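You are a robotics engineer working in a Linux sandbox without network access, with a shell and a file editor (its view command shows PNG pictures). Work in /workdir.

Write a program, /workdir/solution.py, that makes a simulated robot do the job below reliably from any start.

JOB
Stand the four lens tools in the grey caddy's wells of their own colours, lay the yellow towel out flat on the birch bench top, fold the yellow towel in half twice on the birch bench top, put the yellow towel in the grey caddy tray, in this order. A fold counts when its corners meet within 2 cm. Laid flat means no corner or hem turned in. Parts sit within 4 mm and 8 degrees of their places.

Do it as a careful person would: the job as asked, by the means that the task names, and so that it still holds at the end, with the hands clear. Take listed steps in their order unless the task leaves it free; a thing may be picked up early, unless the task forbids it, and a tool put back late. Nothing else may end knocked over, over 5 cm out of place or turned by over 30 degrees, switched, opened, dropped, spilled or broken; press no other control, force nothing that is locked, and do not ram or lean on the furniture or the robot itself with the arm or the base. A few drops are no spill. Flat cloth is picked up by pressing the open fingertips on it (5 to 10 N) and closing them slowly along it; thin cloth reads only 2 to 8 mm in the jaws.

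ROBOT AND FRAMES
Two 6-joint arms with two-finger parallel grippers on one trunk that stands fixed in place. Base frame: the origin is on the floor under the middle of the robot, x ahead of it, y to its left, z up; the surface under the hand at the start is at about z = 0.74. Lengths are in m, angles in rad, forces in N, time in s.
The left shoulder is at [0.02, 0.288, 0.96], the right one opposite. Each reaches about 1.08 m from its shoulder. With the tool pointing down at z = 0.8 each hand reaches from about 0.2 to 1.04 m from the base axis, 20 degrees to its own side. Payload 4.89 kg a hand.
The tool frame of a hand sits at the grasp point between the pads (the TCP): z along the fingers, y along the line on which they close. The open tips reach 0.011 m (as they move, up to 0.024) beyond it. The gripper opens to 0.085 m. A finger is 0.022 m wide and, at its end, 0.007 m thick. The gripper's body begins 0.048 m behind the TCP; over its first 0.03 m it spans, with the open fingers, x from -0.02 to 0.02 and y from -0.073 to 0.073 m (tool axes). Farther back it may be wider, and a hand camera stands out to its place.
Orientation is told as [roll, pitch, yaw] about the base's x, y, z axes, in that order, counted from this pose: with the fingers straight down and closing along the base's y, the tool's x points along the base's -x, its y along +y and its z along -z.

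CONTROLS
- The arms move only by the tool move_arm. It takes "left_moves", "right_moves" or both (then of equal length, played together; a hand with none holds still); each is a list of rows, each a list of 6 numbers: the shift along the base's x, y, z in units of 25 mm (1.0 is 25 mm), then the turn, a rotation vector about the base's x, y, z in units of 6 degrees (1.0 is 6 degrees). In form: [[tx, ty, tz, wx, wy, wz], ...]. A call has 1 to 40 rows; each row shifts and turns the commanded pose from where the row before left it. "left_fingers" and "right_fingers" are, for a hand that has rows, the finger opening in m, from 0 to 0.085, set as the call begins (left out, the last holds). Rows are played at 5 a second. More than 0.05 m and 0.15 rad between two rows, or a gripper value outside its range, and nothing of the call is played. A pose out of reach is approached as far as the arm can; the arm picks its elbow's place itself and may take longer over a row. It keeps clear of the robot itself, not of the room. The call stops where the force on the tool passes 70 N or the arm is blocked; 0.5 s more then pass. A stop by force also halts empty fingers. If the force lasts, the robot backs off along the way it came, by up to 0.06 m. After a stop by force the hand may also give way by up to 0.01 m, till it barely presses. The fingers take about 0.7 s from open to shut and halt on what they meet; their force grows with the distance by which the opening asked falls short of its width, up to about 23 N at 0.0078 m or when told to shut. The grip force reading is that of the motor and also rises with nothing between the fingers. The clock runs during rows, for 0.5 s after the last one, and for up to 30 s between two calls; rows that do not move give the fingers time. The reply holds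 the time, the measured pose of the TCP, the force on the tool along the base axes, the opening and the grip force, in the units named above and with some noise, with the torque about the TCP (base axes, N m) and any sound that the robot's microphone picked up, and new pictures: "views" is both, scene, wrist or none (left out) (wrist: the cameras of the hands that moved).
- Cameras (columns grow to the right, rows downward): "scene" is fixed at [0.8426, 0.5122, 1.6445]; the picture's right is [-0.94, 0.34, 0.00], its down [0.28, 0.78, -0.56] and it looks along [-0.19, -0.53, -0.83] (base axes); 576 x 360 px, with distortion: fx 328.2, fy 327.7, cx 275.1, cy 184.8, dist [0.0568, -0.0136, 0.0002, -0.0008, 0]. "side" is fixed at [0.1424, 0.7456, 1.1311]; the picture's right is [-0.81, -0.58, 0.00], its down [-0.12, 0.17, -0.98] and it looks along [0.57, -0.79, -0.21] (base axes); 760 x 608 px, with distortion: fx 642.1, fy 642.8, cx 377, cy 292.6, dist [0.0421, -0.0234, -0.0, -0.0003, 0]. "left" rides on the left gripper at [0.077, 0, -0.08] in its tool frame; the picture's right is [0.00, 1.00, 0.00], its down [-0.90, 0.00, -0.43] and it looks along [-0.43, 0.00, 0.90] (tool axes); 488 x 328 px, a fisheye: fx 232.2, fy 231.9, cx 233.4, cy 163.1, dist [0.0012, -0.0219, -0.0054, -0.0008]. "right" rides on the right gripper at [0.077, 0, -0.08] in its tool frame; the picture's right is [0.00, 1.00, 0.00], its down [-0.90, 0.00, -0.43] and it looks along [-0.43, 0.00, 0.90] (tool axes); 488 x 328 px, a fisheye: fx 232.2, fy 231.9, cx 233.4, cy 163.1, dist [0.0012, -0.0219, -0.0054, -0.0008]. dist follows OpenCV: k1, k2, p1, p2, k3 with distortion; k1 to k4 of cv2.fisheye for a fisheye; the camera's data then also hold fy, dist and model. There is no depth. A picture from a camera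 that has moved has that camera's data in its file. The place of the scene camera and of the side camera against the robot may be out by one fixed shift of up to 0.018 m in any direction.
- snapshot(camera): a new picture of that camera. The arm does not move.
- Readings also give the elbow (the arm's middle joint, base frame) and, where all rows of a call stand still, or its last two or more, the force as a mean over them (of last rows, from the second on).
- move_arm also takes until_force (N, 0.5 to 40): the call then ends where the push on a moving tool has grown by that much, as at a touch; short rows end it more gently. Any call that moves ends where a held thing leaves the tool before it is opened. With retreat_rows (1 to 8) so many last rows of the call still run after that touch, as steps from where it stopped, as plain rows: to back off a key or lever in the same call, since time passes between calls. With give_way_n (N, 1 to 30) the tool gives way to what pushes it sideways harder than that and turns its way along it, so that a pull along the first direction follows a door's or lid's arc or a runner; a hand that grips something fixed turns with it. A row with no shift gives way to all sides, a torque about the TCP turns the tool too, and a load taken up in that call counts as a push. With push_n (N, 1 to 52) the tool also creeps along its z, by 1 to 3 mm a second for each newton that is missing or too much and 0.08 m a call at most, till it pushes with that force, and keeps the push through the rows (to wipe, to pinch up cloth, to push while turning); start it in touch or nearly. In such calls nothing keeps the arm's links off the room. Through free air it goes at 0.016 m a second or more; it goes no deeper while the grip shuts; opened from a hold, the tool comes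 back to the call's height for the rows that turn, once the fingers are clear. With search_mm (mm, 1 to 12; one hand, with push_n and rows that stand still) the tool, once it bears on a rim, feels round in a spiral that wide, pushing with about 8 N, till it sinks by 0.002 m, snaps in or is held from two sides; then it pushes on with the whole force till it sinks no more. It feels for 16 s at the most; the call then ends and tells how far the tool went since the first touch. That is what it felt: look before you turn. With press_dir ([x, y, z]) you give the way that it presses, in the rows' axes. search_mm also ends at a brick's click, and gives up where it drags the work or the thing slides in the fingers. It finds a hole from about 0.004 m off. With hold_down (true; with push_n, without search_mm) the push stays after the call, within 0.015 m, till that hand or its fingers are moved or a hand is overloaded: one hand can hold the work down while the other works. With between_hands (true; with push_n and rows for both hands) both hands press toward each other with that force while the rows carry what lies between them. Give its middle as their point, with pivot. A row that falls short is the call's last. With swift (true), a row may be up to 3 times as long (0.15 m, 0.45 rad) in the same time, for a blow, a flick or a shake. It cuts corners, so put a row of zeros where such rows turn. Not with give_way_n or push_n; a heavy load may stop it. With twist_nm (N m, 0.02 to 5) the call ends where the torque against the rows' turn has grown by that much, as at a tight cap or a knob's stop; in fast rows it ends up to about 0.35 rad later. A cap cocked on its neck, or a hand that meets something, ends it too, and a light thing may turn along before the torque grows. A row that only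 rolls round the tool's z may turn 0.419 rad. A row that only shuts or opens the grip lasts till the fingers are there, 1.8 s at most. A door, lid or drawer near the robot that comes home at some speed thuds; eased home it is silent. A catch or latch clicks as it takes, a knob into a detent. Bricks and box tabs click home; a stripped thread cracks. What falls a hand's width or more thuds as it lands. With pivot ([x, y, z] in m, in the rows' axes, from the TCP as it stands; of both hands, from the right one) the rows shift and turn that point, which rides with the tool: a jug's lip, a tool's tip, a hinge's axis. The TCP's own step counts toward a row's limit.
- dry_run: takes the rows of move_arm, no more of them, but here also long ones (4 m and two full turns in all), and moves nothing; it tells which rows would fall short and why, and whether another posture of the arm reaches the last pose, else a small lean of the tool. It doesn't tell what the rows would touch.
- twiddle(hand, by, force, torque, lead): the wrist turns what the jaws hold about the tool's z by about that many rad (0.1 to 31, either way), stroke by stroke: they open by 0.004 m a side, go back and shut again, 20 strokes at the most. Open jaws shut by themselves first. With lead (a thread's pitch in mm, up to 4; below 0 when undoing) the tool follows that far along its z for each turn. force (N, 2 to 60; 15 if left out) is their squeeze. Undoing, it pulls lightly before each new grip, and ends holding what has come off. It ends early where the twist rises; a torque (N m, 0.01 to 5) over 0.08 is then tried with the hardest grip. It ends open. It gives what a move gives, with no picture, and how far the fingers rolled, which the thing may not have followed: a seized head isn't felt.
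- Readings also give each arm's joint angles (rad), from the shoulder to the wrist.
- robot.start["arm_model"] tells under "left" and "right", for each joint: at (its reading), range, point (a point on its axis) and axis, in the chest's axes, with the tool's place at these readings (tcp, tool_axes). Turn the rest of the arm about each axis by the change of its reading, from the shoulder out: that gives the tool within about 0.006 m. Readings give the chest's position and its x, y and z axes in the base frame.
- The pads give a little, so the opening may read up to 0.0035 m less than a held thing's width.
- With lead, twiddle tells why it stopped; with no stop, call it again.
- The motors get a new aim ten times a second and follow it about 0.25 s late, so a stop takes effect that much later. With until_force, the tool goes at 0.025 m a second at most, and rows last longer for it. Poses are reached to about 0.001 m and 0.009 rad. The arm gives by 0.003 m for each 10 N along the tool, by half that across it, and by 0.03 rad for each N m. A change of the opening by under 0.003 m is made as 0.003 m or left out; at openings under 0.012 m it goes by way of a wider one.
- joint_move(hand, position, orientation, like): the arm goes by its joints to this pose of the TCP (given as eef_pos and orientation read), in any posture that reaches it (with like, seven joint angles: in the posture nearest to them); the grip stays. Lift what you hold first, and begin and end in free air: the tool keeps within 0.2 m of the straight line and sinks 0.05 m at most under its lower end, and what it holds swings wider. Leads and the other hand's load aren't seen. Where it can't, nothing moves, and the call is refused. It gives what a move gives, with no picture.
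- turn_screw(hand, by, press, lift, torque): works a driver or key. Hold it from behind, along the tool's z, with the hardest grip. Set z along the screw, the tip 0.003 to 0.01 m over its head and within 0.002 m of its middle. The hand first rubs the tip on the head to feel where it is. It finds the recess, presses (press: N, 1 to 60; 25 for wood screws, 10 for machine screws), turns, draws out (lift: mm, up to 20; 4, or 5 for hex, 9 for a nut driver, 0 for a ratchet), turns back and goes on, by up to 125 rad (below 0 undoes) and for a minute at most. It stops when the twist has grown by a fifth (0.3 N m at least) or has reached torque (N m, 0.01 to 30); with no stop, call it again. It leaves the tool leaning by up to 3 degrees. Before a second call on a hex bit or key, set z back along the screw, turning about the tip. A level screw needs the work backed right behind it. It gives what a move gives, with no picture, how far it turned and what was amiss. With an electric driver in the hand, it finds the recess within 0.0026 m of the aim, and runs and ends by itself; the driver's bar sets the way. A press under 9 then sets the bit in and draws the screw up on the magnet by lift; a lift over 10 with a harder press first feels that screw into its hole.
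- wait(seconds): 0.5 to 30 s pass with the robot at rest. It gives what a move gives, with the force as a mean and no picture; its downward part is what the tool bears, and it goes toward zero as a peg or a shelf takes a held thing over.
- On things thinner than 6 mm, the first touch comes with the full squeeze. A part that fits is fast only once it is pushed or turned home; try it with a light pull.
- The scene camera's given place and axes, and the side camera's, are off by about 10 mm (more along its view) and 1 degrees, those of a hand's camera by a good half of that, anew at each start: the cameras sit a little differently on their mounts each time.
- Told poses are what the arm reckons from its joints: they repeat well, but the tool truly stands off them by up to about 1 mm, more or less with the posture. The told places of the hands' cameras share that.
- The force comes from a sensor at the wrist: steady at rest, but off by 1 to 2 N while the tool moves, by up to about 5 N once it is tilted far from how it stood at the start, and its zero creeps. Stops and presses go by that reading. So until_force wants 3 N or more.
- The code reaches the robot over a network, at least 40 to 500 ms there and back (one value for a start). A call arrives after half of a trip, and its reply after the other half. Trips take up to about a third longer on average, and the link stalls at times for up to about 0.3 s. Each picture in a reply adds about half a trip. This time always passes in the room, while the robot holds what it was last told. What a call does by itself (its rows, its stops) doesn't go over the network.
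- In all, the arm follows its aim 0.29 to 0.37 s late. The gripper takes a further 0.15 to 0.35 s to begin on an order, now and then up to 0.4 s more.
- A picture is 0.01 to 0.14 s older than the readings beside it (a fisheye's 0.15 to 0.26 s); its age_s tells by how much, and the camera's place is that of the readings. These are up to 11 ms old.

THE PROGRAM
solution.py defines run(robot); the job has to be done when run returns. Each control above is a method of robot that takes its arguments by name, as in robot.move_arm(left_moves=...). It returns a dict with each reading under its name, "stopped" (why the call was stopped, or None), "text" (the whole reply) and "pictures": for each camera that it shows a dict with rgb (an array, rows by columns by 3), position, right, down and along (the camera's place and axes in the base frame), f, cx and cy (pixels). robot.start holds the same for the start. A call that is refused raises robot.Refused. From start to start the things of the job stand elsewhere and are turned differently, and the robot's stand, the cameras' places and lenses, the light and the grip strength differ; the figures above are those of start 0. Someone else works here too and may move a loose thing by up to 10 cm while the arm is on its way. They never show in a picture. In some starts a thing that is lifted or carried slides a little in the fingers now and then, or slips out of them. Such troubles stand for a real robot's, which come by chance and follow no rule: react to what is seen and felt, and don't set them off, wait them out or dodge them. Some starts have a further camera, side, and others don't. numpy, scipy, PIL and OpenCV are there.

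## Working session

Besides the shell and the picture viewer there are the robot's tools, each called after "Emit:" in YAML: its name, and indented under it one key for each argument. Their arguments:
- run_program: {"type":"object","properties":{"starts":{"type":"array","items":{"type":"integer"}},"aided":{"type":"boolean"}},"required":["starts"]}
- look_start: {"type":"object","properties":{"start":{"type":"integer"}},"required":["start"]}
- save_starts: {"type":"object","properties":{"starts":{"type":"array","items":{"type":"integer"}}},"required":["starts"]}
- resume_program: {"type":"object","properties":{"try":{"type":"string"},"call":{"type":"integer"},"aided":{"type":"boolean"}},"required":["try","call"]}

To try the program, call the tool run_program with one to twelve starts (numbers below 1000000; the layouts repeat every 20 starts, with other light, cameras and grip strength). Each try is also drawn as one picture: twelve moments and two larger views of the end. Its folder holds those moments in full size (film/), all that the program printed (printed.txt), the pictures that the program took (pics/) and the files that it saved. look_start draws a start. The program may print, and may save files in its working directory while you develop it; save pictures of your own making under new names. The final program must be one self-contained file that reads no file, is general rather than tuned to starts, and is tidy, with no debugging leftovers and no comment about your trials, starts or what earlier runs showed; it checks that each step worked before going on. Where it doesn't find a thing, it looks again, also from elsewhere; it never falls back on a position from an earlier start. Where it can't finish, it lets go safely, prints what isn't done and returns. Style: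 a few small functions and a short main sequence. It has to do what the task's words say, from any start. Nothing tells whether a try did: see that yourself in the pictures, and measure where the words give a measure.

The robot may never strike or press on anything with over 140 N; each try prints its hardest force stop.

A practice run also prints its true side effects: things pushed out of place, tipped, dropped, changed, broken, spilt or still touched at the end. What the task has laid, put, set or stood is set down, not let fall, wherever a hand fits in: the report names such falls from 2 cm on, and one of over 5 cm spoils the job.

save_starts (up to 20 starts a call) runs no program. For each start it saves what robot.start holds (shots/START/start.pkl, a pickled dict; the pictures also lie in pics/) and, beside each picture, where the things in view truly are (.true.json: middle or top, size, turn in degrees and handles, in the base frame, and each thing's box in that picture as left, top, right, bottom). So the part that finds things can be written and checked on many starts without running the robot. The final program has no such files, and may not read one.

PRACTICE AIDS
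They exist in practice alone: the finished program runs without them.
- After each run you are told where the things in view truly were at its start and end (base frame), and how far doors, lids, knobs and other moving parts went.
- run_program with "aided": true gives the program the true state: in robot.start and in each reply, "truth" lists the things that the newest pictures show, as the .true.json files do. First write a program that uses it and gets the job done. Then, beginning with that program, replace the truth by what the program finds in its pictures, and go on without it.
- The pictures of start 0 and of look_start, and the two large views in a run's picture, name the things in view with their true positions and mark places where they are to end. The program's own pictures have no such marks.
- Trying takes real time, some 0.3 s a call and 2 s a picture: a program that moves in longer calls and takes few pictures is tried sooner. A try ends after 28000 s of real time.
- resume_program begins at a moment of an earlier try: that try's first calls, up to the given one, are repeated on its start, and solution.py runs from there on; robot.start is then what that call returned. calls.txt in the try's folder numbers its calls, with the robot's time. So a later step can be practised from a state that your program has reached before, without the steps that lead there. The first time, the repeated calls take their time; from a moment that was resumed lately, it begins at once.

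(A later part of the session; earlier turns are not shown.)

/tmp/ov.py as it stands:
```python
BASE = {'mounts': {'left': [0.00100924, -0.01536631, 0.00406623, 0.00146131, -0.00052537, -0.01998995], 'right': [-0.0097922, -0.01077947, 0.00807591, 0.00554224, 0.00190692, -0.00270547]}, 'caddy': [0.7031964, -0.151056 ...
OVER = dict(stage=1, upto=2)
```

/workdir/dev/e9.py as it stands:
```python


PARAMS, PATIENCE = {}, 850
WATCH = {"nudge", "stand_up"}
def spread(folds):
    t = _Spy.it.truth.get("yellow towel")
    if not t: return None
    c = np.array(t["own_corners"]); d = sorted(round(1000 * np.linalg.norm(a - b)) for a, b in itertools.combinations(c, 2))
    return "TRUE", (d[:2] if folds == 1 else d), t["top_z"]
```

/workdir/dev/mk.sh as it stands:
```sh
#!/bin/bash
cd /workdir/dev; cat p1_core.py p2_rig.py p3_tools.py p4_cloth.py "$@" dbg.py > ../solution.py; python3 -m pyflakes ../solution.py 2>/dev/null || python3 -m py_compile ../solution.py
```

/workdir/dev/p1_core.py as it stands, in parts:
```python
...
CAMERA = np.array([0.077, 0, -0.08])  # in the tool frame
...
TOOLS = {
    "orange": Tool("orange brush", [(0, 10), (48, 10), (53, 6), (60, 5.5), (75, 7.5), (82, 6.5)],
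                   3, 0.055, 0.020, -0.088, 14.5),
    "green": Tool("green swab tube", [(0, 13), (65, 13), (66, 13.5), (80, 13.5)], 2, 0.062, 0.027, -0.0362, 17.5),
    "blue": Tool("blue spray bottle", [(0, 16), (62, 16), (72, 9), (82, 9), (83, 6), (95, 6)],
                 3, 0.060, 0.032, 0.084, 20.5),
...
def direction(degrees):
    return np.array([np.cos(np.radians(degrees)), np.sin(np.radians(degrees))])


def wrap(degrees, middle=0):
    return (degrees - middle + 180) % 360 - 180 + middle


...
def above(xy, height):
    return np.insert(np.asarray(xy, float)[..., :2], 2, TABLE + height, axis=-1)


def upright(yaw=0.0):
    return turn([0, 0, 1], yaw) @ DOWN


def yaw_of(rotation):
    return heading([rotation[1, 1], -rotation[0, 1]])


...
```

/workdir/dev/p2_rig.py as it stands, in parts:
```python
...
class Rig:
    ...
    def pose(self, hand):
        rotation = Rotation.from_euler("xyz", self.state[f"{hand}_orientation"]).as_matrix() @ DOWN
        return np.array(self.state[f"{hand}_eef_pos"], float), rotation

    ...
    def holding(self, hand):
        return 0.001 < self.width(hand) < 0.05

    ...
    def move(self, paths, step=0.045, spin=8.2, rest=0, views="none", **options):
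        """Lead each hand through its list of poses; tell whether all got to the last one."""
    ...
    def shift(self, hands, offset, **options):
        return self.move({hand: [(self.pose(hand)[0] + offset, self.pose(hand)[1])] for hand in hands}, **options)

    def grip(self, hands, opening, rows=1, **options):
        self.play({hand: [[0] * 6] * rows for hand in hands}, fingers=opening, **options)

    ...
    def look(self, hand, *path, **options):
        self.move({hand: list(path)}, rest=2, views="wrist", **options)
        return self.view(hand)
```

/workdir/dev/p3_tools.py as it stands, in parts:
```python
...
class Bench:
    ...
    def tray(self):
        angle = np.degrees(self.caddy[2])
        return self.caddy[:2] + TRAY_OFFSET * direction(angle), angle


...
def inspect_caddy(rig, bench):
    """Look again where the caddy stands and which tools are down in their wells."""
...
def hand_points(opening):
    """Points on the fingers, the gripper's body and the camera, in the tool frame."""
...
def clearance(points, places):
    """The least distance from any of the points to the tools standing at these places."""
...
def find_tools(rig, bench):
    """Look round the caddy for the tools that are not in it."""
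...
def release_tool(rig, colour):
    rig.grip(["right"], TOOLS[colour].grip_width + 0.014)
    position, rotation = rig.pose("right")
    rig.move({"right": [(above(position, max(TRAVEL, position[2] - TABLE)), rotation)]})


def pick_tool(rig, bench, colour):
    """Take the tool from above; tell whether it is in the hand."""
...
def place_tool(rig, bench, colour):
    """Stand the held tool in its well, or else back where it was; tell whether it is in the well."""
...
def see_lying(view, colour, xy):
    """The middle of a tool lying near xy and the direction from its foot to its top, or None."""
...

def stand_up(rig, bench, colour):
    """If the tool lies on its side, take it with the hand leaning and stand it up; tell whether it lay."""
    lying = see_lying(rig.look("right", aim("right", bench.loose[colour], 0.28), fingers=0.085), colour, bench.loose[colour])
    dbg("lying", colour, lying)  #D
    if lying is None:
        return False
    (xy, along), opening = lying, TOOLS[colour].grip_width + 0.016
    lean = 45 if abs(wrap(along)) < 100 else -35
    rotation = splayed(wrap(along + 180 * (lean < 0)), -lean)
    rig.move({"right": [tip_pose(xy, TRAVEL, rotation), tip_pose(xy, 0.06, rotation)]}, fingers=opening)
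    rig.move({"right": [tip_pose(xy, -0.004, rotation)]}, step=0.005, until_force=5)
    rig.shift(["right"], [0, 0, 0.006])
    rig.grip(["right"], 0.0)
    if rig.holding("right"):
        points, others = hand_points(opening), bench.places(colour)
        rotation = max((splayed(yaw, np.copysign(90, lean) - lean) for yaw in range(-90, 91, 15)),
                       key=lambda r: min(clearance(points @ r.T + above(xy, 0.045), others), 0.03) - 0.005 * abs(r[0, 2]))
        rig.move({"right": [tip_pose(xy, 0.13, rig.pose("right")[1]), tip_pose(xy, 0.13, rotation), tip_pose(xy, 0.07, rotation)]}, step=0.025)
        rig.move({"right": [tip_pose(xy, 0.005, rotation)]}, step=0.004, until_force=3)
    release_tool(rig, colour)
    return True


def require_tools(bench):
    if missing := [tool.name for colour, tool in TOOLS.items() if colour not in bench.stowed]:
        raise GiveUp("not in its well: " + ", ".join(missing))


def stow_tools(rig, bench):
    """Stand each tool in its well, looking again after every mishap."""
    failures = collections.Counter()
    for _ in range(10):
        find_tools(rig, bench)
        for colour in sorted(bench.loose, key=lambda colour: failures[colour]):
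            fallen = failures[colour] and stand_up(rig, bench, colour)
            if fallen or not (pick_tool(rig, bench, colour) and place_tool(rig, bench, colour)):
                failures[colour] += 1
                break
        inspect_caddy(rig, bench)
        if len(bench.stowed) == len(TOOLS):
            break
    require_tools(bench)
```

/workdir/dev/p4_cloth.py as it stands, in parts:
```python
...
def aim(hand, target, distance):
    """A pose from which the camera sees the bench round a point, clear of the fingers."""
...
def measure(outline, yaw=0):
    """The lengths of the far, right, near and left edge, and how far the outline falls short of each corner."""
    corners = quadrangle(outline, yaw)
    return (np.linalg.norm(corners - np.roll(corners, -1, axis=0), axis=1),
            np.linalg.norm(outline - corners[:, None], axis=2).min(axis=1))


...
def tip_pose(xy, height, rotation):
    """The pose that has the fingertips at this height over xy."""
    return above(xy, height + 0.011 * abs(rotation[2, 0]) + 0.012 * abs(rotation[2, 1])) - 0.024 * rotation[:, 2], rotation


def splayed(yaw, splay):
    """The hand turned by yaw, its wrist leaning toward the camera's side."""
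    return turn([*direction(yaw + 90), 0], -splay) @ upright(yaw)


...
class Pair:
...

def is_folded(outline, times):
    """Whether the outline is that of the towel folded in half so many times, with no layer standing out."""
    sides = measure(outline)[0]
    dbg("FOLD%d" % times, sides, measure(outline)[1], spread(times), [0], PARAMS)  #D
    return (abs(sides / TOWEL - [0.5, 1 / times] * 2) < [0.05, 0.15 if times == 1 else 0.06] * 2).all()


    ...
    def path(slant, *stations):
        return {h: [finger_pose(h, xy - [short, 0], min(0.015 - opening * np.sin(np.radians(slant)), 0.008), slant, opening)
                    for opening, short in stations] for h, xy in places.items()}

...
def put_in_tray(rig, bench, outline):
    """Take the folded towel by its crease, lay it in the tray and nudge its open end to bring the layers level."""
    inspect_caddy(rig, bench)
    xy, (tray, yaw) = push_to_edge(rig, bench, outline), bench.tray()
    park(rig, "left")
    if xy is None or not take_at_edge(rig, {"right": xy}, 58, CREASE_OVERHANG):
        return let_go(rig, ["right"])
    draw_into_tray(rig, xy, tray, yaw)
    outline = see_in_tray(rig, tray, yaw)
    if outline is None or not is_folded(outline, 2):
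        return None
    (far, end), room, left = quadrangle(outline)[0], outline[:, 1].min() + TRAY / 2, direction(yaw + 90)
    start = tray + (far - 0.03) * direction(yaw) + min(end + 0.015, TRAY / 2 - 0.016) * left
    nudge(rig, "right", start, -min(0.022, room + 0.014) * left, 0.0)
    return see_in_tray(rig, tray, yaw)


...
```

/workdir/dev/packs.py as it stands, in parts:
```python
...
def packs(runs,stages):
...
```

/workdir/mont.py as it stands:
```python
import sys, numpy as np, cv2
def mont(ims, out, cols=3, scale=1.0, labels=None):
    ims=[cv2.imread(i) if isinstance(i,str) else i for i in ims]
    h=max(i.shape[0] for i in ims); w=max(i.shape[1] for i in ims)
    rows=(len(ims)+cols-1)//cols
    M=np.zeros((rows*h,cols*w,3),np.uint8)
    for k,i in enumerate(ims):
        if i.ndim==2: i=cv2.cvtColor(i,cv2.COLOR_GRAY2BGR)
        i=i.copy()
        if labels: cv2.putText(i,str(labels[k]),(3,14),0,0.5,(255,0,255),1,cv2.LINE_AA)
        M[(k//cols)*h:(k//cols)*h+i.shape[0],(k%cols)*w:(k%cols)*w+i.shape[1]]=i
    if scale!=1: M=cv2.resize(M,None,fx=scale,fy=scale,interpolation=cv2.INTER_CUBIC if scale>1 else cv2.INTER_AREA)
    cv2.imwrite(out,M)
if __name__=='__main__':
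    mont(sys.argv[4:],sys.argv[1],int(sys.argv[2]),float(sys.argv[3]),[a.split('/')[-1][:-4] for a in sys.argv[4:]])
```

```bash
cd /workdir/dev; cat > ts.py <<'EOF'
exec(open('packs.py').read().split("if __name__")[0])
for s,e,v,c,g in packs(sys.argv[1],[3]):
    print(s,g,np.round(1000*measure(e['outline'])[0]).astype(int),end=' | ')
EOF
python3 ts.py 046,047,049,050
```

```text
90 86 [161 158 157 175] | 92 24 [161 160 160 158] | 93 176 [160 155 165 154] | 95 9 [153 156 152 159] | 96 25 [164 155 163 161] | 97 9 [156 157 146 161] | 98 32 [169 150 154 157] | 102 11 [157 154 154 164] | 107 19 [159 156 150 157] | 110 215 [163 153 161 156] | 111 8 [161 157 160 159] | 112 12 [153 162 152 160] | 113 23 [162 153 161 160] | 114 13 [157 158 147 160] | 116 14 [158 156 157 157] | 125 16 [158 157 160 159] | 126 23 [160 155 168 163] | 127 8 [156 156 155 161] | 128 12 [155 157 150 159] | 131 16 [161 160 154 158] | 131 13 [154 161 157 160] | 133 13 [157 158 154 156] | 133 12 [149 158 158 160] | 135 7 [161 158 162 158] | 135 16 [153 158 164 159] | 140 14 [156 157 144 157] | 140 16 [149 160 144 157] | 142 11 [155 156 151 162] | 142 9 [139 157 160 164] | 143 8 [159 156 152 160] | 143 9 [154 157 155 161] | 145 14 [160 157 156 158] | 145 11 [152 157 158 160] | 147 10 [160 154 157 161] | 147 11 [148 153 160 166] | 150 19 [161 157 152 155] | 150 12 [152 158 158 156] | 
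```

```bash
cd /workdir/dev; sed -n '1,45p' ../runs/030_start56/dbg.txt | cut -c1-190 | tail -28; cat ov.sh
```

```text
pick orange -0.0 [0.5718, -0.2776] 0.6607877612113953 False
#14 t=42.7 r=67 1 R [0.5718, -0.2775, 0.8811] [0, 0, 0] F[-0.1, -0.4, 0.2] w0.0364/0 {}
#15 t=47.2 r=72 18 R [0.5719, -0.2775, 0.794] [0, 0, 0] F[-0.1, -0.2, 0.4] w0.0364/0 {'until_force': 6}
#16 t=49.0 r=76 1 R [0.5718, -0.2775, 0.794] [0, 0, 0] F[0.1, 0.0, 0.7] w0.0196/23 {'views': 'wrist', 'right_fingers': 0.0}
carry orange 0 0.062
#17 t=50.7 r=78 3 R [0.5717, -0.2775, 0.8574] [0, 0, 0] F[-0.2, 0.2, -0.5] w0.0196/23 {}
#18 t=52.5 r=82 8 R [0.6692, -0.3682, 0.8568] [0, 0, 0] F[-0.1, 0.1, 0.1] w0.0000/18 {'views': 'wrist'} stopped in row 6 (right hand): the held thing left the tool; the commanded pose is now
   well [0.007, -0.0061] 0.8540380001068115
#19 t=54.4 r=84 1 R [0.6696, -0.3686, 0.8567] [0, 0, 0] F[0.0, -0.2, 0.1] w0.0339/0 {'right_fingers': 0.034}
#20 t=55.6 r=85 1 R [0.6689, -0.368, 0.9] [0, 0, 0] F[-0.1, -0.2, 0.0] w0.0339/0 {}
#21 t=57.5 r=89 5 R [0.7135, -0.2993, 0.9798] [0, 0, 0] F[-0.3, -0.4, -0.1] w0.0339/0 {'views': 'wrist'}
#22 t=60.0 r=93 7 R [0.5239, -0.2971, 0.9005] [0, -25, 0] F[-1.1, -0.4, -0.8] w0.0339/0 {'views': 'wrist'}
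inspect [0.0008, 0.0017, -0.0062] [0.0002, -0.0001, -0.0034]
   feet [-0.016, -0.018, -0.027, -0.03]
#23 t=62.5 r=97 6 R [0.5533, -0.3793, 0.9393] [0, 0, 0] F[0.0, 0.0, 0.1] w0.0339/0 {'views': 'wrist'}
#24 t=65.2 r=101 7 R [0.5541, -0.1784, 0.9401] [0, 0, 0] F[-0.1, -0.2, 0.1] w0.0339/0 {'views': 'wrist'}
#25 t=67.8 r=106 6 R [0.5535, 0.0007, 0.9402] [0, 0, 0] F[0.1, -0.1, 0.1] w0.0339/0 {'views': 'wrist'}
#26 t=71.9 r=111 14 R [0.5742, -0.4991, 0.9404] [0, 0, 0] F[-0.2, 0.0, 0.1] w0.0339/0 {'views': 'wrist'}
#27 t=74.6 r=115 7 R [0.7338, -0.3482, 0.94] [0, 0, 0] F[0.0, -0.4, -0.1] w0.0339/0 {'views': 'wrist'}
tools {'orange': (array([ 0.61181334, -0.32065347]), 0.4294869601726532), 'green': (array([ 0.55336734, -0.42175569]), 0.557516872882843), 'blue': (array([ 0.52719624, -0.28401171]), 0.51681
#28 t=77.0 r=119 6 R [0.6119, -0.3213, 0.885] [0, 0, 0] F[0.2, -0.2, 0.2] w0.0367/0 {'views': 'wrist', 'right_fingers': 0.036}
pick orange -0.0 [0.6082, -0.3177] 0.3174326419830322 False
#29 t=78.7 r=121 1 R [0.6078, -0.3175, 0.8798] [0, 0, 1] F[0.0, -0.3, 0.3] w0.0367/0 {}
#30 t=83.0 r=126 17 R [0.6081, -0.3175, 0.7951] [0, 0, 0] F[0.1, 0.1, 0.5] w0.0367/0 {'until_force': 6}
#31 t=84.8 r=129 1 R [0.608, -0.3174, 0.795] [0, 0, 0] F[-0.3, 0.0, 0.5] w0.0000/18 {'views': 'wrist', 'right_fingers': 0.0}
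#32 t=86.7 r=131 1 R [0.608, -0.3174, 0.795] [0, 0, 0] F[-0.1, -0.1, 0.4] w0.0339/0 {'right_fingers': 0.034}
#33 t=88.2 r=133 3 R [0.6083, -0.3176, 0.8999] [0, 0, 0] F[0.2, -0.1, 0.0] w0.0339/0 {}
#34 t=90.1 r=137 5 R [0.7132, -0.2986, 0.9797] [0, 0, 0] F[-0.1, -0.4, 0.2] w0.0339/0 {'views': 'wrist'}
#!/bin/bash
# ov.sh xN.py RUN.START "overrides"
cd /workdir/dev; python3 - "$2" > /tmp/ov.py <<'PY'
import sys,pickle
r,s=sys.argv[1].split('.'); m=[e for e in pickle.load(open(f'../runs/{r}_start{s}/log.pkl','rb')) if e['tag']=='mounts'][0]
print('BASE =',dict(mounts={h:v.tolist() for h,v in m['mounts'].items()},caddy=m['caddy'].tolist()))
PY
echo "OVER = dict($3)" >> /tmp/ov.py; ./mk.sh ${E:-e8.py} $1 /tmp/ov.py
```

```bash
cd /workdir/dev; python3 - <<'EOF'
s=open('p4_cloth.py').read()
def rep(a,b,n=1):
    global s
    assert s.count(a)==n,(a,s.count(a))
    s=s.replace(a,b)
rep('def is_folded(outline, times):','def is_folded(outline, times, slack=0.05):')
rep('< [0.05, 0.15 if times == 1 else 0.06] * 2)','< [slack, 0.15 if times == 1 else slack + 0.01] * 2)')
rep('if outline is None or not is_folded(outline, 2):','if outline is None or not is_folded(outline, 2, 0.08):')
open('p4_cloth.py','w').write(s)
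EOF
echo "PATIENCE = 0" > x9.py; ./mk.sh e9.py x9.py
```

```text
(no output)
```

Emit:
resume_program:
  try: "030_start56"
  call: 20
  aided: true

```text
start 56: the program ran to its end; ended at 525 s after 178 calls; force stops 0; side effects: none; picture: runs/051_start56/film.png
truly, at the start (base frame, m): blue spray bottle middle [0.528, -0.285, 0.787], turned 103.0 degrees; red blower middle [0.563, -0.186, 0.796], turned -171.0 degrees; green swab tube middle [0.556, -0.423, 0.78], turned -49.0 degrees; orange brush middle [0.574, -0.278, 0.781], turned -81.0 degrees; yellow towel middle [0.747, 0.037, 0.758], its own corners [[0.779, 0.071, 0.741], [0.858, 0.046, 0.755], [0.679, -0.035, 0.741], [0.65, 0.106, 0.742]], 32% lying open; birch bench top top [0.852, 0.2, 0.74], turned -90.0 degrees; grey caddy tray top [0.795, -0.3, 0.744], turned -90.0 degrees; teal t-shirt middle [0.742, 0.413, 0.784], its own corners (two of the hem, then the upper outer ends) [[0.648, 0.405, 0.743], [0.752, 0.431, 0.742], [0.661, 0.284, 0.752], [0.673, 0.472, 0.741]], the middle of its top edge [0.852, 0.381, 0.745], 12% lying open; grey caddy middle [0.767, -0.3, 0.753], turned -90.0 degrees
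truly, at the end (base frame, m): blue spray bottle middle [0.655, -0.215, 0.791], turned 103.0 degrees; red blower middle [0.654, -0.274, 0.8], turned -126.0 degrees; green swab tube middle [0.653, -0.336, 0.784], turned -50.0 degrees; orange brush middle [0.614, -0.349, 0.75], turned -180.0 degrees; yellow towel middle [0.747, 0.037, 0.758], its own corners [[0.779, 0.071, 0.741], [0.858, 0.046, 0.755], [0.679, -0.035, 0.741], [0.65, 0.106, 0.742]], 32% lying open; birch bench top top [0.852, 0.2, 0.74], turned -90.0 degrees; grey caddy tray top [0.796, -0.3, 0.744], turned -90.0 degrees; teal t-shirt middle [0.742, 0.413, 0.784], its own corners (two of the hem, then the upper outer ends) [[0.648, 0.405, 0.743], [0.752, 0.431, 0.742], [0.661, 0.284, 0.752], [0.673, 0.472, 0.741]], the middle of its top edge [0.852, 0.381, 0.745], 12% lying open; folded teal t-shirt middle [0.733, 0.696, 0.769], turned -89.0 degrees; grey caddy middle [0.767, -0.3, 0.753], turned -90.0 degrees; folded teal t-shirt middle [0.75, 0.701, 0.749], turned -91.0 degrees
Not done: the lens tools and the towel (not in its well: orange brush).
```

```bash
cd /workdir/dev; grep -v "^      towel" ../runs/051_start56/dbg.txt | grep -n "lying\|pick\|tools\|feet" | cut -c1-170 | head -40; awk '/^lying/{c++} c==1' ../runs/051_start56/dbg.txt | head -14 | cut -c1-230
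```

```text
19:tools {'orange': (array([ 0.61174675, -0.32013377]), 0.44767048954963684), 'green': (array([ 0.55433111, -0.42211336]), 0.5430625081062317), 'blue': (array([ 0.5273918
21:pick orange -0.0 [0.6092, -0.3172] 0.3364758789539337 False
30:   feet [-0.016, -0.017, -0.026, -0.03]
36:tools {'orange': (array([ 0.61273051, -0.32069813]), 0.4314304292201996), 'green': (array([ 0.55453056, -0.42192806]), 0.5423237085342407), 'blue': (array([ 0.52738547
38:pick green -0.0 [0.5542, -0.4225] 0.3223753273487091 False
52:pick blue -0.0 [0.527, -0.2837] 0.6450581550598145 False
66:pick red -0.0 [0.5619, -0.1852] 0.8299435973167419 False
80:lying orange (array([ 0.60781676, -0.33327645]), 269.2813186645508)
90:   feet [-0.016, 0.003, 0.003, 0.001]
96:tools {'orange': (array([ 0.62340935, -0.32270469]), 0.41763368248939514)}
98:lying orange (array([ 0.61258167, -0.33302075]), 269.7124481201172)
108:   feet [-0.015, 0.003, 0.003, 0.001]
112:tools {'orange': (array([ 0.61689519, -0.31339216]), 0.4107246398925781)}
114:lying orange (array([ 0.61319584, -0.33320957]), 269.2533264160156)
124:   feet [-0.016, 0.002, 0.003, 0.001]
130:tools {'orange': (array([ 0.62329306, -0.32196052]), 0.4330863654613495)}
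132:lying orange (array([ 0.61271483, -0.33286586]), 269.4765319824219)
142:   feet [-0.015, 0.002, 0.002, 0.001]
148:tools {'orange': (array([ 0.62307884, -0.32207082]), 0.46848148107528687)}
150:lying orange (array([ 0.61273134, -0.33276746]), 269.49938201904297)
160:   feet [-0.015, 0.002, 0.003, 0.001]
164:tools {'orange': (array([ 0.61693156, -0.31586536]), 0.4003813862800598)}
166:lying orange (array([ 0.61318648, -0.3332161 ]), 269.1113967895508)
176:   feet [-0.016, 0.002, 0.002, 0.001]
182:tools {'orange': (array([ 0.6235715 , -0.32156746]), 0.4121380150318146)}
184:lying orange (array([ 0.61275387, -0.33304942]), 269.55125427246094)
194:   feet [-0.015, 0.003, 0.002, 0.001]
200:tools {'orange': (array([ 0.62356661, -0.32231755]), 0.4508800208568573)}
202:lying orange (array([ 0.61271393, -0.33265823]), 269.2761917114258)
212:   feet [-0.015, 0.002, 0.003, 0.001]
218:tools {'orange': (array([ 0.62326582, -0.34623594]), 0.431991845369339)}
220:lying orange (array([ 0.61234736, -0.33250487]), 269.9770812988281)
230:   feet [-0.016, 0.002, 0.002, 0.001]
lying orange (array([ 0.60781676, -0.33327645]), 269.2813186645508)
#61 t=221.2 r=229 15 R [0.6078, -0.3508, 0.8251] [0, 45, -90] F[0.9, -1.4, -0.6] w0.0364/0 {'views': 'wrist', 'right_fingers': 0.036}
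#62 t=224.7 r=232 13 R [0.6073, -0.3515, 0.7739] [0, 45, -91] F[1.1, -1.2, -0.3] w0.0364/0 {'views': 'wrist', 'until_force': 5} stopped in row 12 (right hand): the force on the tool changed by as much as was asked; the commanded p
#63 t=226.1 r=235 1 R [0.608, -0.351, 0.7805] [0, 45, -91] F[0.8, -1.2, -0.5] w0.0364/0 {'views': 'wrist'}
#64 t=228.2 r=238 1 R [0.6079, -0.3515, 0.7843] [0, 45, -91] F[1.3, 0.0, 10.5] w0.0000/13 {'right_fingers': 0.0, 'views': 'wrist'}
#65 t=230.3 r=241 1 R [0.6078, -0.3515, 0.7845] [0, 45, -90] F[0.8, -0.9, -0.7] w0.0339/0 {'right_fingers': 0.034, 'views': 'wrist'}
#66 t=232.0 r=243 3 R [0.6077, -0.351, 0.8957] [0, 45, -91] F[0.9, -1.5, -0.4] w0.0339/0 {'views': 'wrist'}
#67 t=236.1 r=247 15 R [0.7136, -0.2987, 0.9803] [0, 0, 0] F[0.2, 0.0, 0.1] w0.0339/0 {'views': 'wrist'}
#68 t=238.6 r=250 7 R [0.5541, -0.2978, 0.9099] [0, -38, 0] F[-1.5, -0.7, -1.3] w0.0339/0 {'views': 'wrist'}
inspect [-0.0013, 0.001, 0.0029] [0.0007, 0.0005, -0.0049]
   feet [-0.016, 0.003, 0.003, 0.001]
#69 t=241.3 r=253 7 R [0.5554, -0.3785, 0.9397] [0, 0, 0] F[0.4, 0.0, -0.2] w0.0339/0 {'views': 'wrist'}
#70 t=243.9 r=256 7 R [0.5552, -0.1778, 0.94] [0, 0, 0] F[0.0, -0.5, 0.3] w0.0339/0 {'views': 'wrist'}
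#71 t=246.2 r=261 6 R [0.5547, 0.0017, 0.9401] [0, 0, 0] F[0.0, -0.5, -0.1] w0.0339/0 {'views': 'wrist'}
```

```bash
cd /workdir/dev; cat > pics.py <<'EOF'
import sys,pickle; sys.path.insert(0,'..')
from mont import *
L=pickle.load(open('../runs/%s/log.pkl'%sys.argv[1],'rb')); ns=[int(a) for a in sys.argv[2].split(',')]; ims=[];lab=[]
for e in L:
    if e['tag']=='pic' and e['n'] in ns:
        for h,p in e['st']['pictures'].items(): ims.append(np.ascontiguousarray(p['rgb'][...,::-1])); lab.append('#%d %s'%(e['n'],h))
mont(ims,'/tmp/a.png',int(sys.argv[3]),float(sys.argv[4]),lab)
EOF
python3 pics.py 051_start56 60,61,62,64,66,68 3 1.0
```

```text
(no output)
```

View /tmp/a.png

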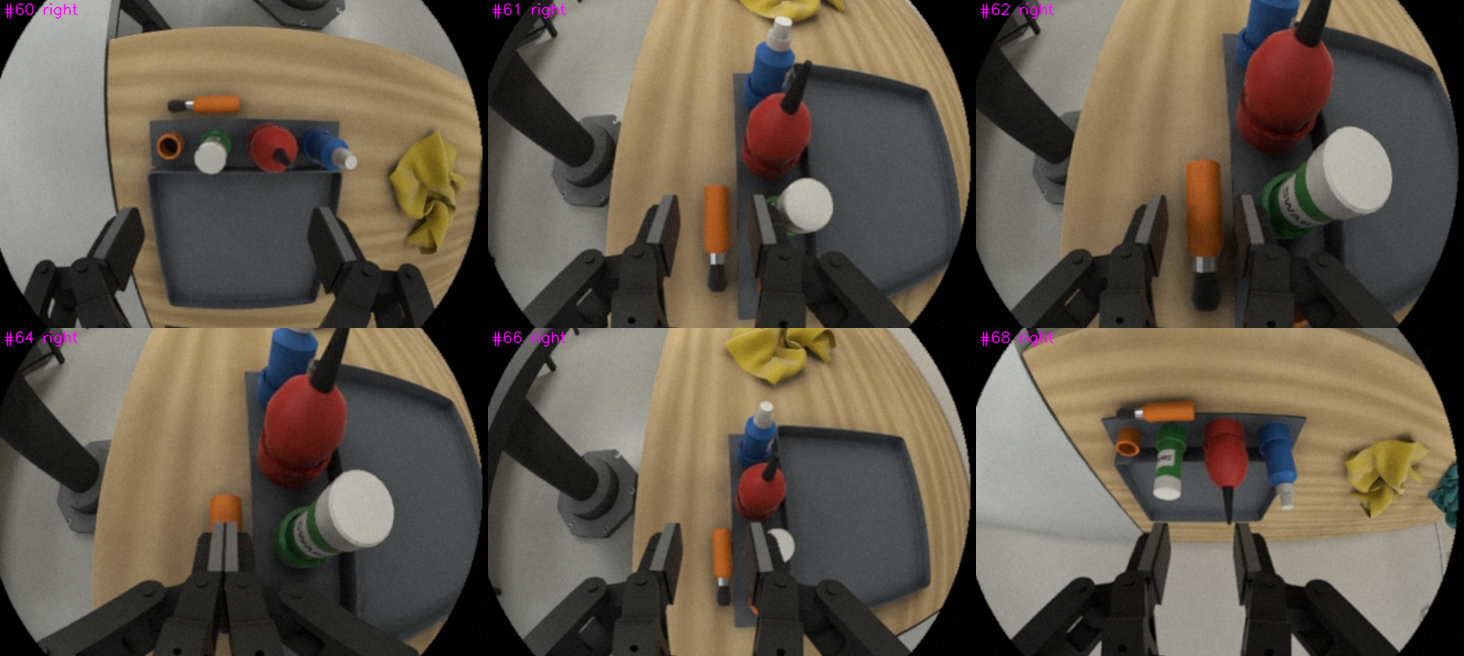

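```bash
cd /workdir/runs; n=0; for d in 0*_start*; do f=$d/dbg.txt; [ -f $f ] || continue; grep -q "^pick" $f || continue; n=$((n+1)); awk -v d=$d '/^ROUND/{exit} /^pick|^carry/{c=$2} /left the tool/{print d, c, substr($0,1,100)}' $f; done; echo total $n; echo; for d in 0[3-9]*_start*; do f=$d/dbg.txt; [ -f $f ] || continue; awk -v d=$d '/^ROUND/{on=1} on&&/left the tool/{k++} END{if(k) printf "%s:%d ", d, k}' $f; done; echo; for d in 0*_start*; do f=$d/dbg.txt; [ -f $f ] || continue; awk -v d=$d '/^ROUND/{exit} /touch/{x=$2-$3; if (x<-0.006 || x>0.006) printf "%s %s %s; ", d, $2, $3}' $f; done
```

```text
030_start56 orange #18 t=52.5 r=82 8 R [0.6692, -0.3682, 0.8568] [0, 0, 0] F[-0.1, 0.1, 0.1] w0.0000/18 {'views': 'wris
total 105

030_start58:1 030_start59:1 030_start61:1 030_start63:1 042_start71:1 042_start78:1 042_start81:1 042_start85:1 046_start107:1 046_start93:1 046_start97:1 049_start111:1 049_start113:2 049_start118:3 049_start125:1 049_start126:1 049_start130:1 050_start138:1 050_start142:1 050_start145:1 050_start147:2 050_start149:1 
019_start35 0.0132 0.0062; 030_start67 0.0071 0.0001; 030_start68 0.0265 0.0175; 030_start68 0.0265 0.0185; 030_start68 0.0266 0.0186; 030_start68 0.0265 0.0185; 030_start68 0.0264 0.0184; 030_start68 0.0266 0.0176; 030_start68 0.0263 0.0193; 030_start68 0.0265 0.0185; 030_start68 0.0264 0.0184; 030_start68 0.0266 0.0186; 030_start68 0.0265 0.0195; 030_start68 0.0262 0.0192; 030_start68 0.0265 0.0195; 030_start68 0.0264 0.0194; 030_start68 0.0265 0.0195; 030_start68 0.0264 0.0194; 030_start68 0.0265 0.0195; 030_start68 0.0265 0.0195; 030_start68 0.0265 0.0195; 030_start68 0.0263 0.0183; 030_start68 0.0262 0.0192; 030_start68 0.0266 0.0196; 030_start68 0.0264 0.0174; 030_start68 0.0265 0.0175; 030_start68 0.0264 0.0174; 030_start68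 0.0265 0.0175; 030_start68 0.0263 0.0173; 030_start68 0.0266 0.0186; 030_start68 0.0262 0.0182; 030_start68 0.0264 0.0184; 030_start68 0.0261 0.0181; 030_start68 0.0265 0.0185; 030_start68 0.0266 0.0176; 030_start68 0.0264 0.0174; 030_start68 0.0263 0.0193; 030_start68 0.0263 0.0193; 030_start68 0.0264 0.0184; 030_start68 0.0264 0.0194; 030_start68 0.0263 0.0193; 030_start68 0.0264 0.0184; 030_start68 0.0262 0.0182; 030_start68 0.0264 0.0184; 030_start68 0.0262 0.0182; 030_start68 0.0265 0.0185; 030_start68 0.0264 0.0184; 042_start71 0.0059 -0.0011; 042_start78 0.012 0.001; 046_start110 0.0182 0.0052; 046_start95 0.0082 0.0012; 046_start98 0.0097 0.0017; 049_start111 0.0122 0.0032; 049_start113 0.0064 -0.0006; 049_start130 0.0085 0.0005; 050_start140 0.0079 0.0019; 
```

```bash
cd /workdir/dev; python3 - <<'EOF'
s=open('p3_tools.py').read()
a=s.index('def stand_up'); b=s.index('def require_tools')
s=s[:a]+'''def set_upright(rig, bench, colour, splay):
    """Lean the hand so that the tool in it is upright, and stand that on a free place before the caddy."""
    points, others, angle = hand_points(0.06), bench.places(colour), bench.tray()[1]
    places = [bench.caddy[:2] - 0.08 * direction(angle) + aside * direction(angle + 90) for aside in np.arange(-0.18, 0.13, 0.03)]
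    xy, yaw = max(itertools.product(places, (-90, 90)), key=lambda option: min(
        clearance(points @ splayed(option[1], splay).T + above(option[0], 0.045), others), 0.03))
    here, rotation = rig.pose("right")
    rig.move({"right": [(above(here, 0.22), r) for r in (rotation, upright(yaw_of(rotation)), upright())]
              + [tip_pose(xy, height, splayed(yaw, splay)) for height in (0.2, 0.07)]}, step=0.025)
    rig.move({"right": [tip_pose(xy, 0, splayed(yaw, splay))]}, step=0.004, until_force=3)


def stand_up(rig, bench, colour, tries):
    """If the tool lies on its side, take it with the hand leaning toward its top and stand it up; tell whether it lay."""
    lying = see_lying(rig.look("right", aim("right", bench.loose[colour], 0.28), fingers=0.085), colour, bench.loose[colour])
    dbg("lying", colour, lying)  #D
    if lying is None:
        return False
    (xy, along), opening = lying, TOOLS[colour].grip_width + 0.014
    ways = [(yaw, splay) for yaw, splay in ((wrap(along + 180, 20), 30), (wrap(along, 20), -45)) if -130 < yaw < 170]
    yaw, splay = ways[(tries - 1) // 2 % len(ways)]
    rig.move({"right": [tip_pose(xy, height, splayed(yaw, splay)) for height in (0.2, 0.06)]}, fingers=opening)
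    rig.move({"right": [tip_pose(xy, -0.004, splayed(yaw, splay))]}, step=0.005, until_force=5)
    rig.shift(["right"], [0, 0, 0.003])
    rig.grip(["right"], 0.0)
    if rig.holding("right"):
        set_upright(rig, bench, colour, splay - np.copysign(90, splay))
    release_tool(rig, colour)
    return True


'''+s[b:]
a=s.index('def stow_tools')
s=s[:a]+'''def stow_tools(rig, bench):
    """Stand each tool in its well, looking again after every mishap."""
    failures, colour = collections.Counter(), None
    for _ in range(14):
        find_tools(rig, bench)
        if colour in bench.loose and stand_up(rig, bench, colour, failures[colour]):
            failures[colour] += 1
            continue
        for colour in sorted(bench.loose, key=lambda colour: failures[colour]):
            if not (pick_tool(rig, bench, colour) and place_tool(rig, bench, colour)):
                failures[colour] += 1
                break
        inspect_caddy(rig, bench)
        if len(bench.stowed) == len(TOOLS):
            break
    require_tools(bench)
'''
open('p3_tools.py','w').write(s)
EOF
sed 's/range(14)/range(5)/' -i p3_tools.py; ./mk.sh e9.py x9.py; sed 's/range(5):\(.*\)/range(14):/' -i p3_tools.py; grep -n "range(14)\|range(5)" p3_tools.py ../solution.py
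python3 - <<'EOF'
dbg=print
exec(''.join(open('/workdir/dev/'+f).read() for f in 'p1_core.py p2_rig.py p3_tools.py p4_cloth.py'.split()))
along=-90
for yaw,splay in ((wrap(along+180,20),30),(wrap(along,20),-45)):
    R=splayed(yaw,splay); ax=R.T@[*direction(along),0]; F=splayed(90,splay-np.copysign(90,splay))
    print(yaw,R[:,2].round(2),'camera',(R@CAMERA).round(3),'final top dir',(F@ax).round(2),'camera',(F@CAMERA).round(3),yaw_of(R))
EOF
```

```text
p3_tools.py:326:    for _ in range(14):
../solution.py:624:    for _ in range(5):
90 [ 0.    0.5  -0.87] camera [-0.    -0.107  0.031] final top dir [ 0. -0.  1.] camera [-0.     0.031  0.107] 89.99999999999999
-90 [ 0.    0.71 -0.71] camera [-0.    -0.002  0.111] final top dir [ 0. -0.  1.] camera [-0.    -0.111  0.002] -90.0
```

Emit:
resume_program:
  try: "030_start56"
  call: 20
  aided: true

```text
start 56: the program ran to its end; ended at 326 s after 104 calls; force stops 0; side effects: none; picture: runs/052_start56/film.png
truly, at the start (base frame, m): blue spray bottle middle [0.528, -0.285, 0.787], turned 103.0 degrees; red blower middle [0.563, -0.186, 0.796], turned -171.0 degrees; green swab tube middle [0.556, -0.423, 0.78], turned -49.0 degrees; orange brush middle [0.574, -0.278, 0.781], turned -81.0 degrees; yellow towel middle [0.747, 0.037, 0.758], its own corners [[0.779, 0.071, 0.741], [0.858, 0.046, 0.755], [0.679, -0.035, 0.741], [0.65, 0.106, 0.742]], 32% lying open; birch bench top top [0.852, 0.2, 0.74], turned -90.0 degrees; grey caddy tray top [0.795, -0.3, 0.744], turned -90.0 degrees; teal t-shirt middle [0.742, 0.413, 0.784], its own corners (two of the hem, then the upper outer ends) [[0.648, 0.405, 0.743], [0.752, 0.431, 0.742], [0.661, 0.284, 0.752], [0.673, 0.472, 0.741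]], the middle of its top edge [0.852, 0.381, 0.745], 12% lying open; grey caddy middle [0.767, -0.3, 0.753], turned -90.0 degrees
truly, at the end (base frame, m): blue spray bottle middle [0.655, -0.215, 0.791], turned 102.0 degrees; red blower middle [0.655, -0.275, 0.8], turned 146.0 degrees; green swab tube middle [0.654, -0.335, 0.784], turned -49.0 degrees; orange brush middle [0.653, -0.387, 0.785], turned -153.0 degrees; yellow towel middle [0.747, 0.037, 0.758], its own corners [[0.779, 0.071, 0.741], [0.858, 0.046, 0.755], [0.679, -0.035, 0.741], [0.65, 0.106, 0.742]], 32% lying open; birch bench top top [0.852, 0.2, 0.74], turned -90.0 degrees; grey caddy tray top [0.795, -0.3, 0.744], turned -90.0 degrees; teal t-shirt middle [0.742, 0.413, 0.784], its own corners (two of the hem, then the upper outer ends) [[0.648, 0.405, 0.743], [0.752, 0.431, 0.742], [0.661, 0.284, 0.752], [0.673, 0.472, 0.741]], the middle of its top edge [0.852, 0.381, 0.745], 12% lying open; folded teal t-shirt middle [0.733, 0.696, 0.769], turned -89.0 degrees; grey caddy middle [0.767, -0.3, 0.753], turned -90.0 degrees; folded teal t-shirt middle [0.75, 0.701, 0.749], turned -91.0 degrees
Not done: the towel (the towel could not be laid flat).
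```

```bash
cd /workdir/dev; grep "lying\|pick\|stopped" ../runs/052_start56/dbg.txt | cut -c1-140 | head -12; sed -i 's/^WATCH = .*/WATCH = set()/' e9.py; ./mk.sh e9.py; python3 mock.py 0.852 0.2 1 | tail -1
```

```text
pick orange -0.0 [0.6092, -0.3167] 0.3018898069858551 False
lying orange (array([ 0.60773218, -0.33275032]), 269.46092987060547)
#32 t=149.9 r=132 13 R [0.6079, -0.3441, 0.7784] [0, -30, 89] F[1.2, -1.1, -0.2] w0.0336/0 {'views': 'wrist', 'until_force': 5} stopped in r
lying orange (array([ 0.5983035 , -0.33434331]), 271.9467605352402)
#42 t=178.2 r=175 13 R [0.5988, -0.3464, 0.7656] [0, -30, 92] F[1.0, -1.0, 1.1] w0.0339/0 {'views': 'wrist', 'until_force': 5} stopped in ro
#47 t=196.2 r=212 18 R [0.5756, -0.4999, 0.7797] [0, 60, -91] F[0.7, -2.2, 0.0] w0.0196/23 {'views': 'wrist', 'until_force': 3} stopped in r
lying orange None
pick green -30.0 [0.5546, -0.4221] 0.3372165560722351 False
#60 t=228.7 r=270 16 R [0.6544, -0.3355, 0.828] [0, 0, -30] F[-0.1, -0.1, 0.6] w0.0262/24 {'views': 'wrist', 'until_force': 4} stopped in ro
#62 t=231.6 r=277 8 R [0.6557, -0.335, 0.8287] [0, 0, -30] F[0.5, 0.3, 0.6] w0.0262/23 {'views': 'wrist', 'until_force': 4} stopped in row 3
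#64 t=235.6 r=285 8 R [0.6526, -0.3337, 0.8068] [0, 0, -30] F[0.6, -0.1, 1.0] w0.0262/22 {'views': 'wrist', 'until_force': 4} stopped in row
pick blue -0.0 [0.5267, -0.2836] 0.6073346734046936 False
done
```

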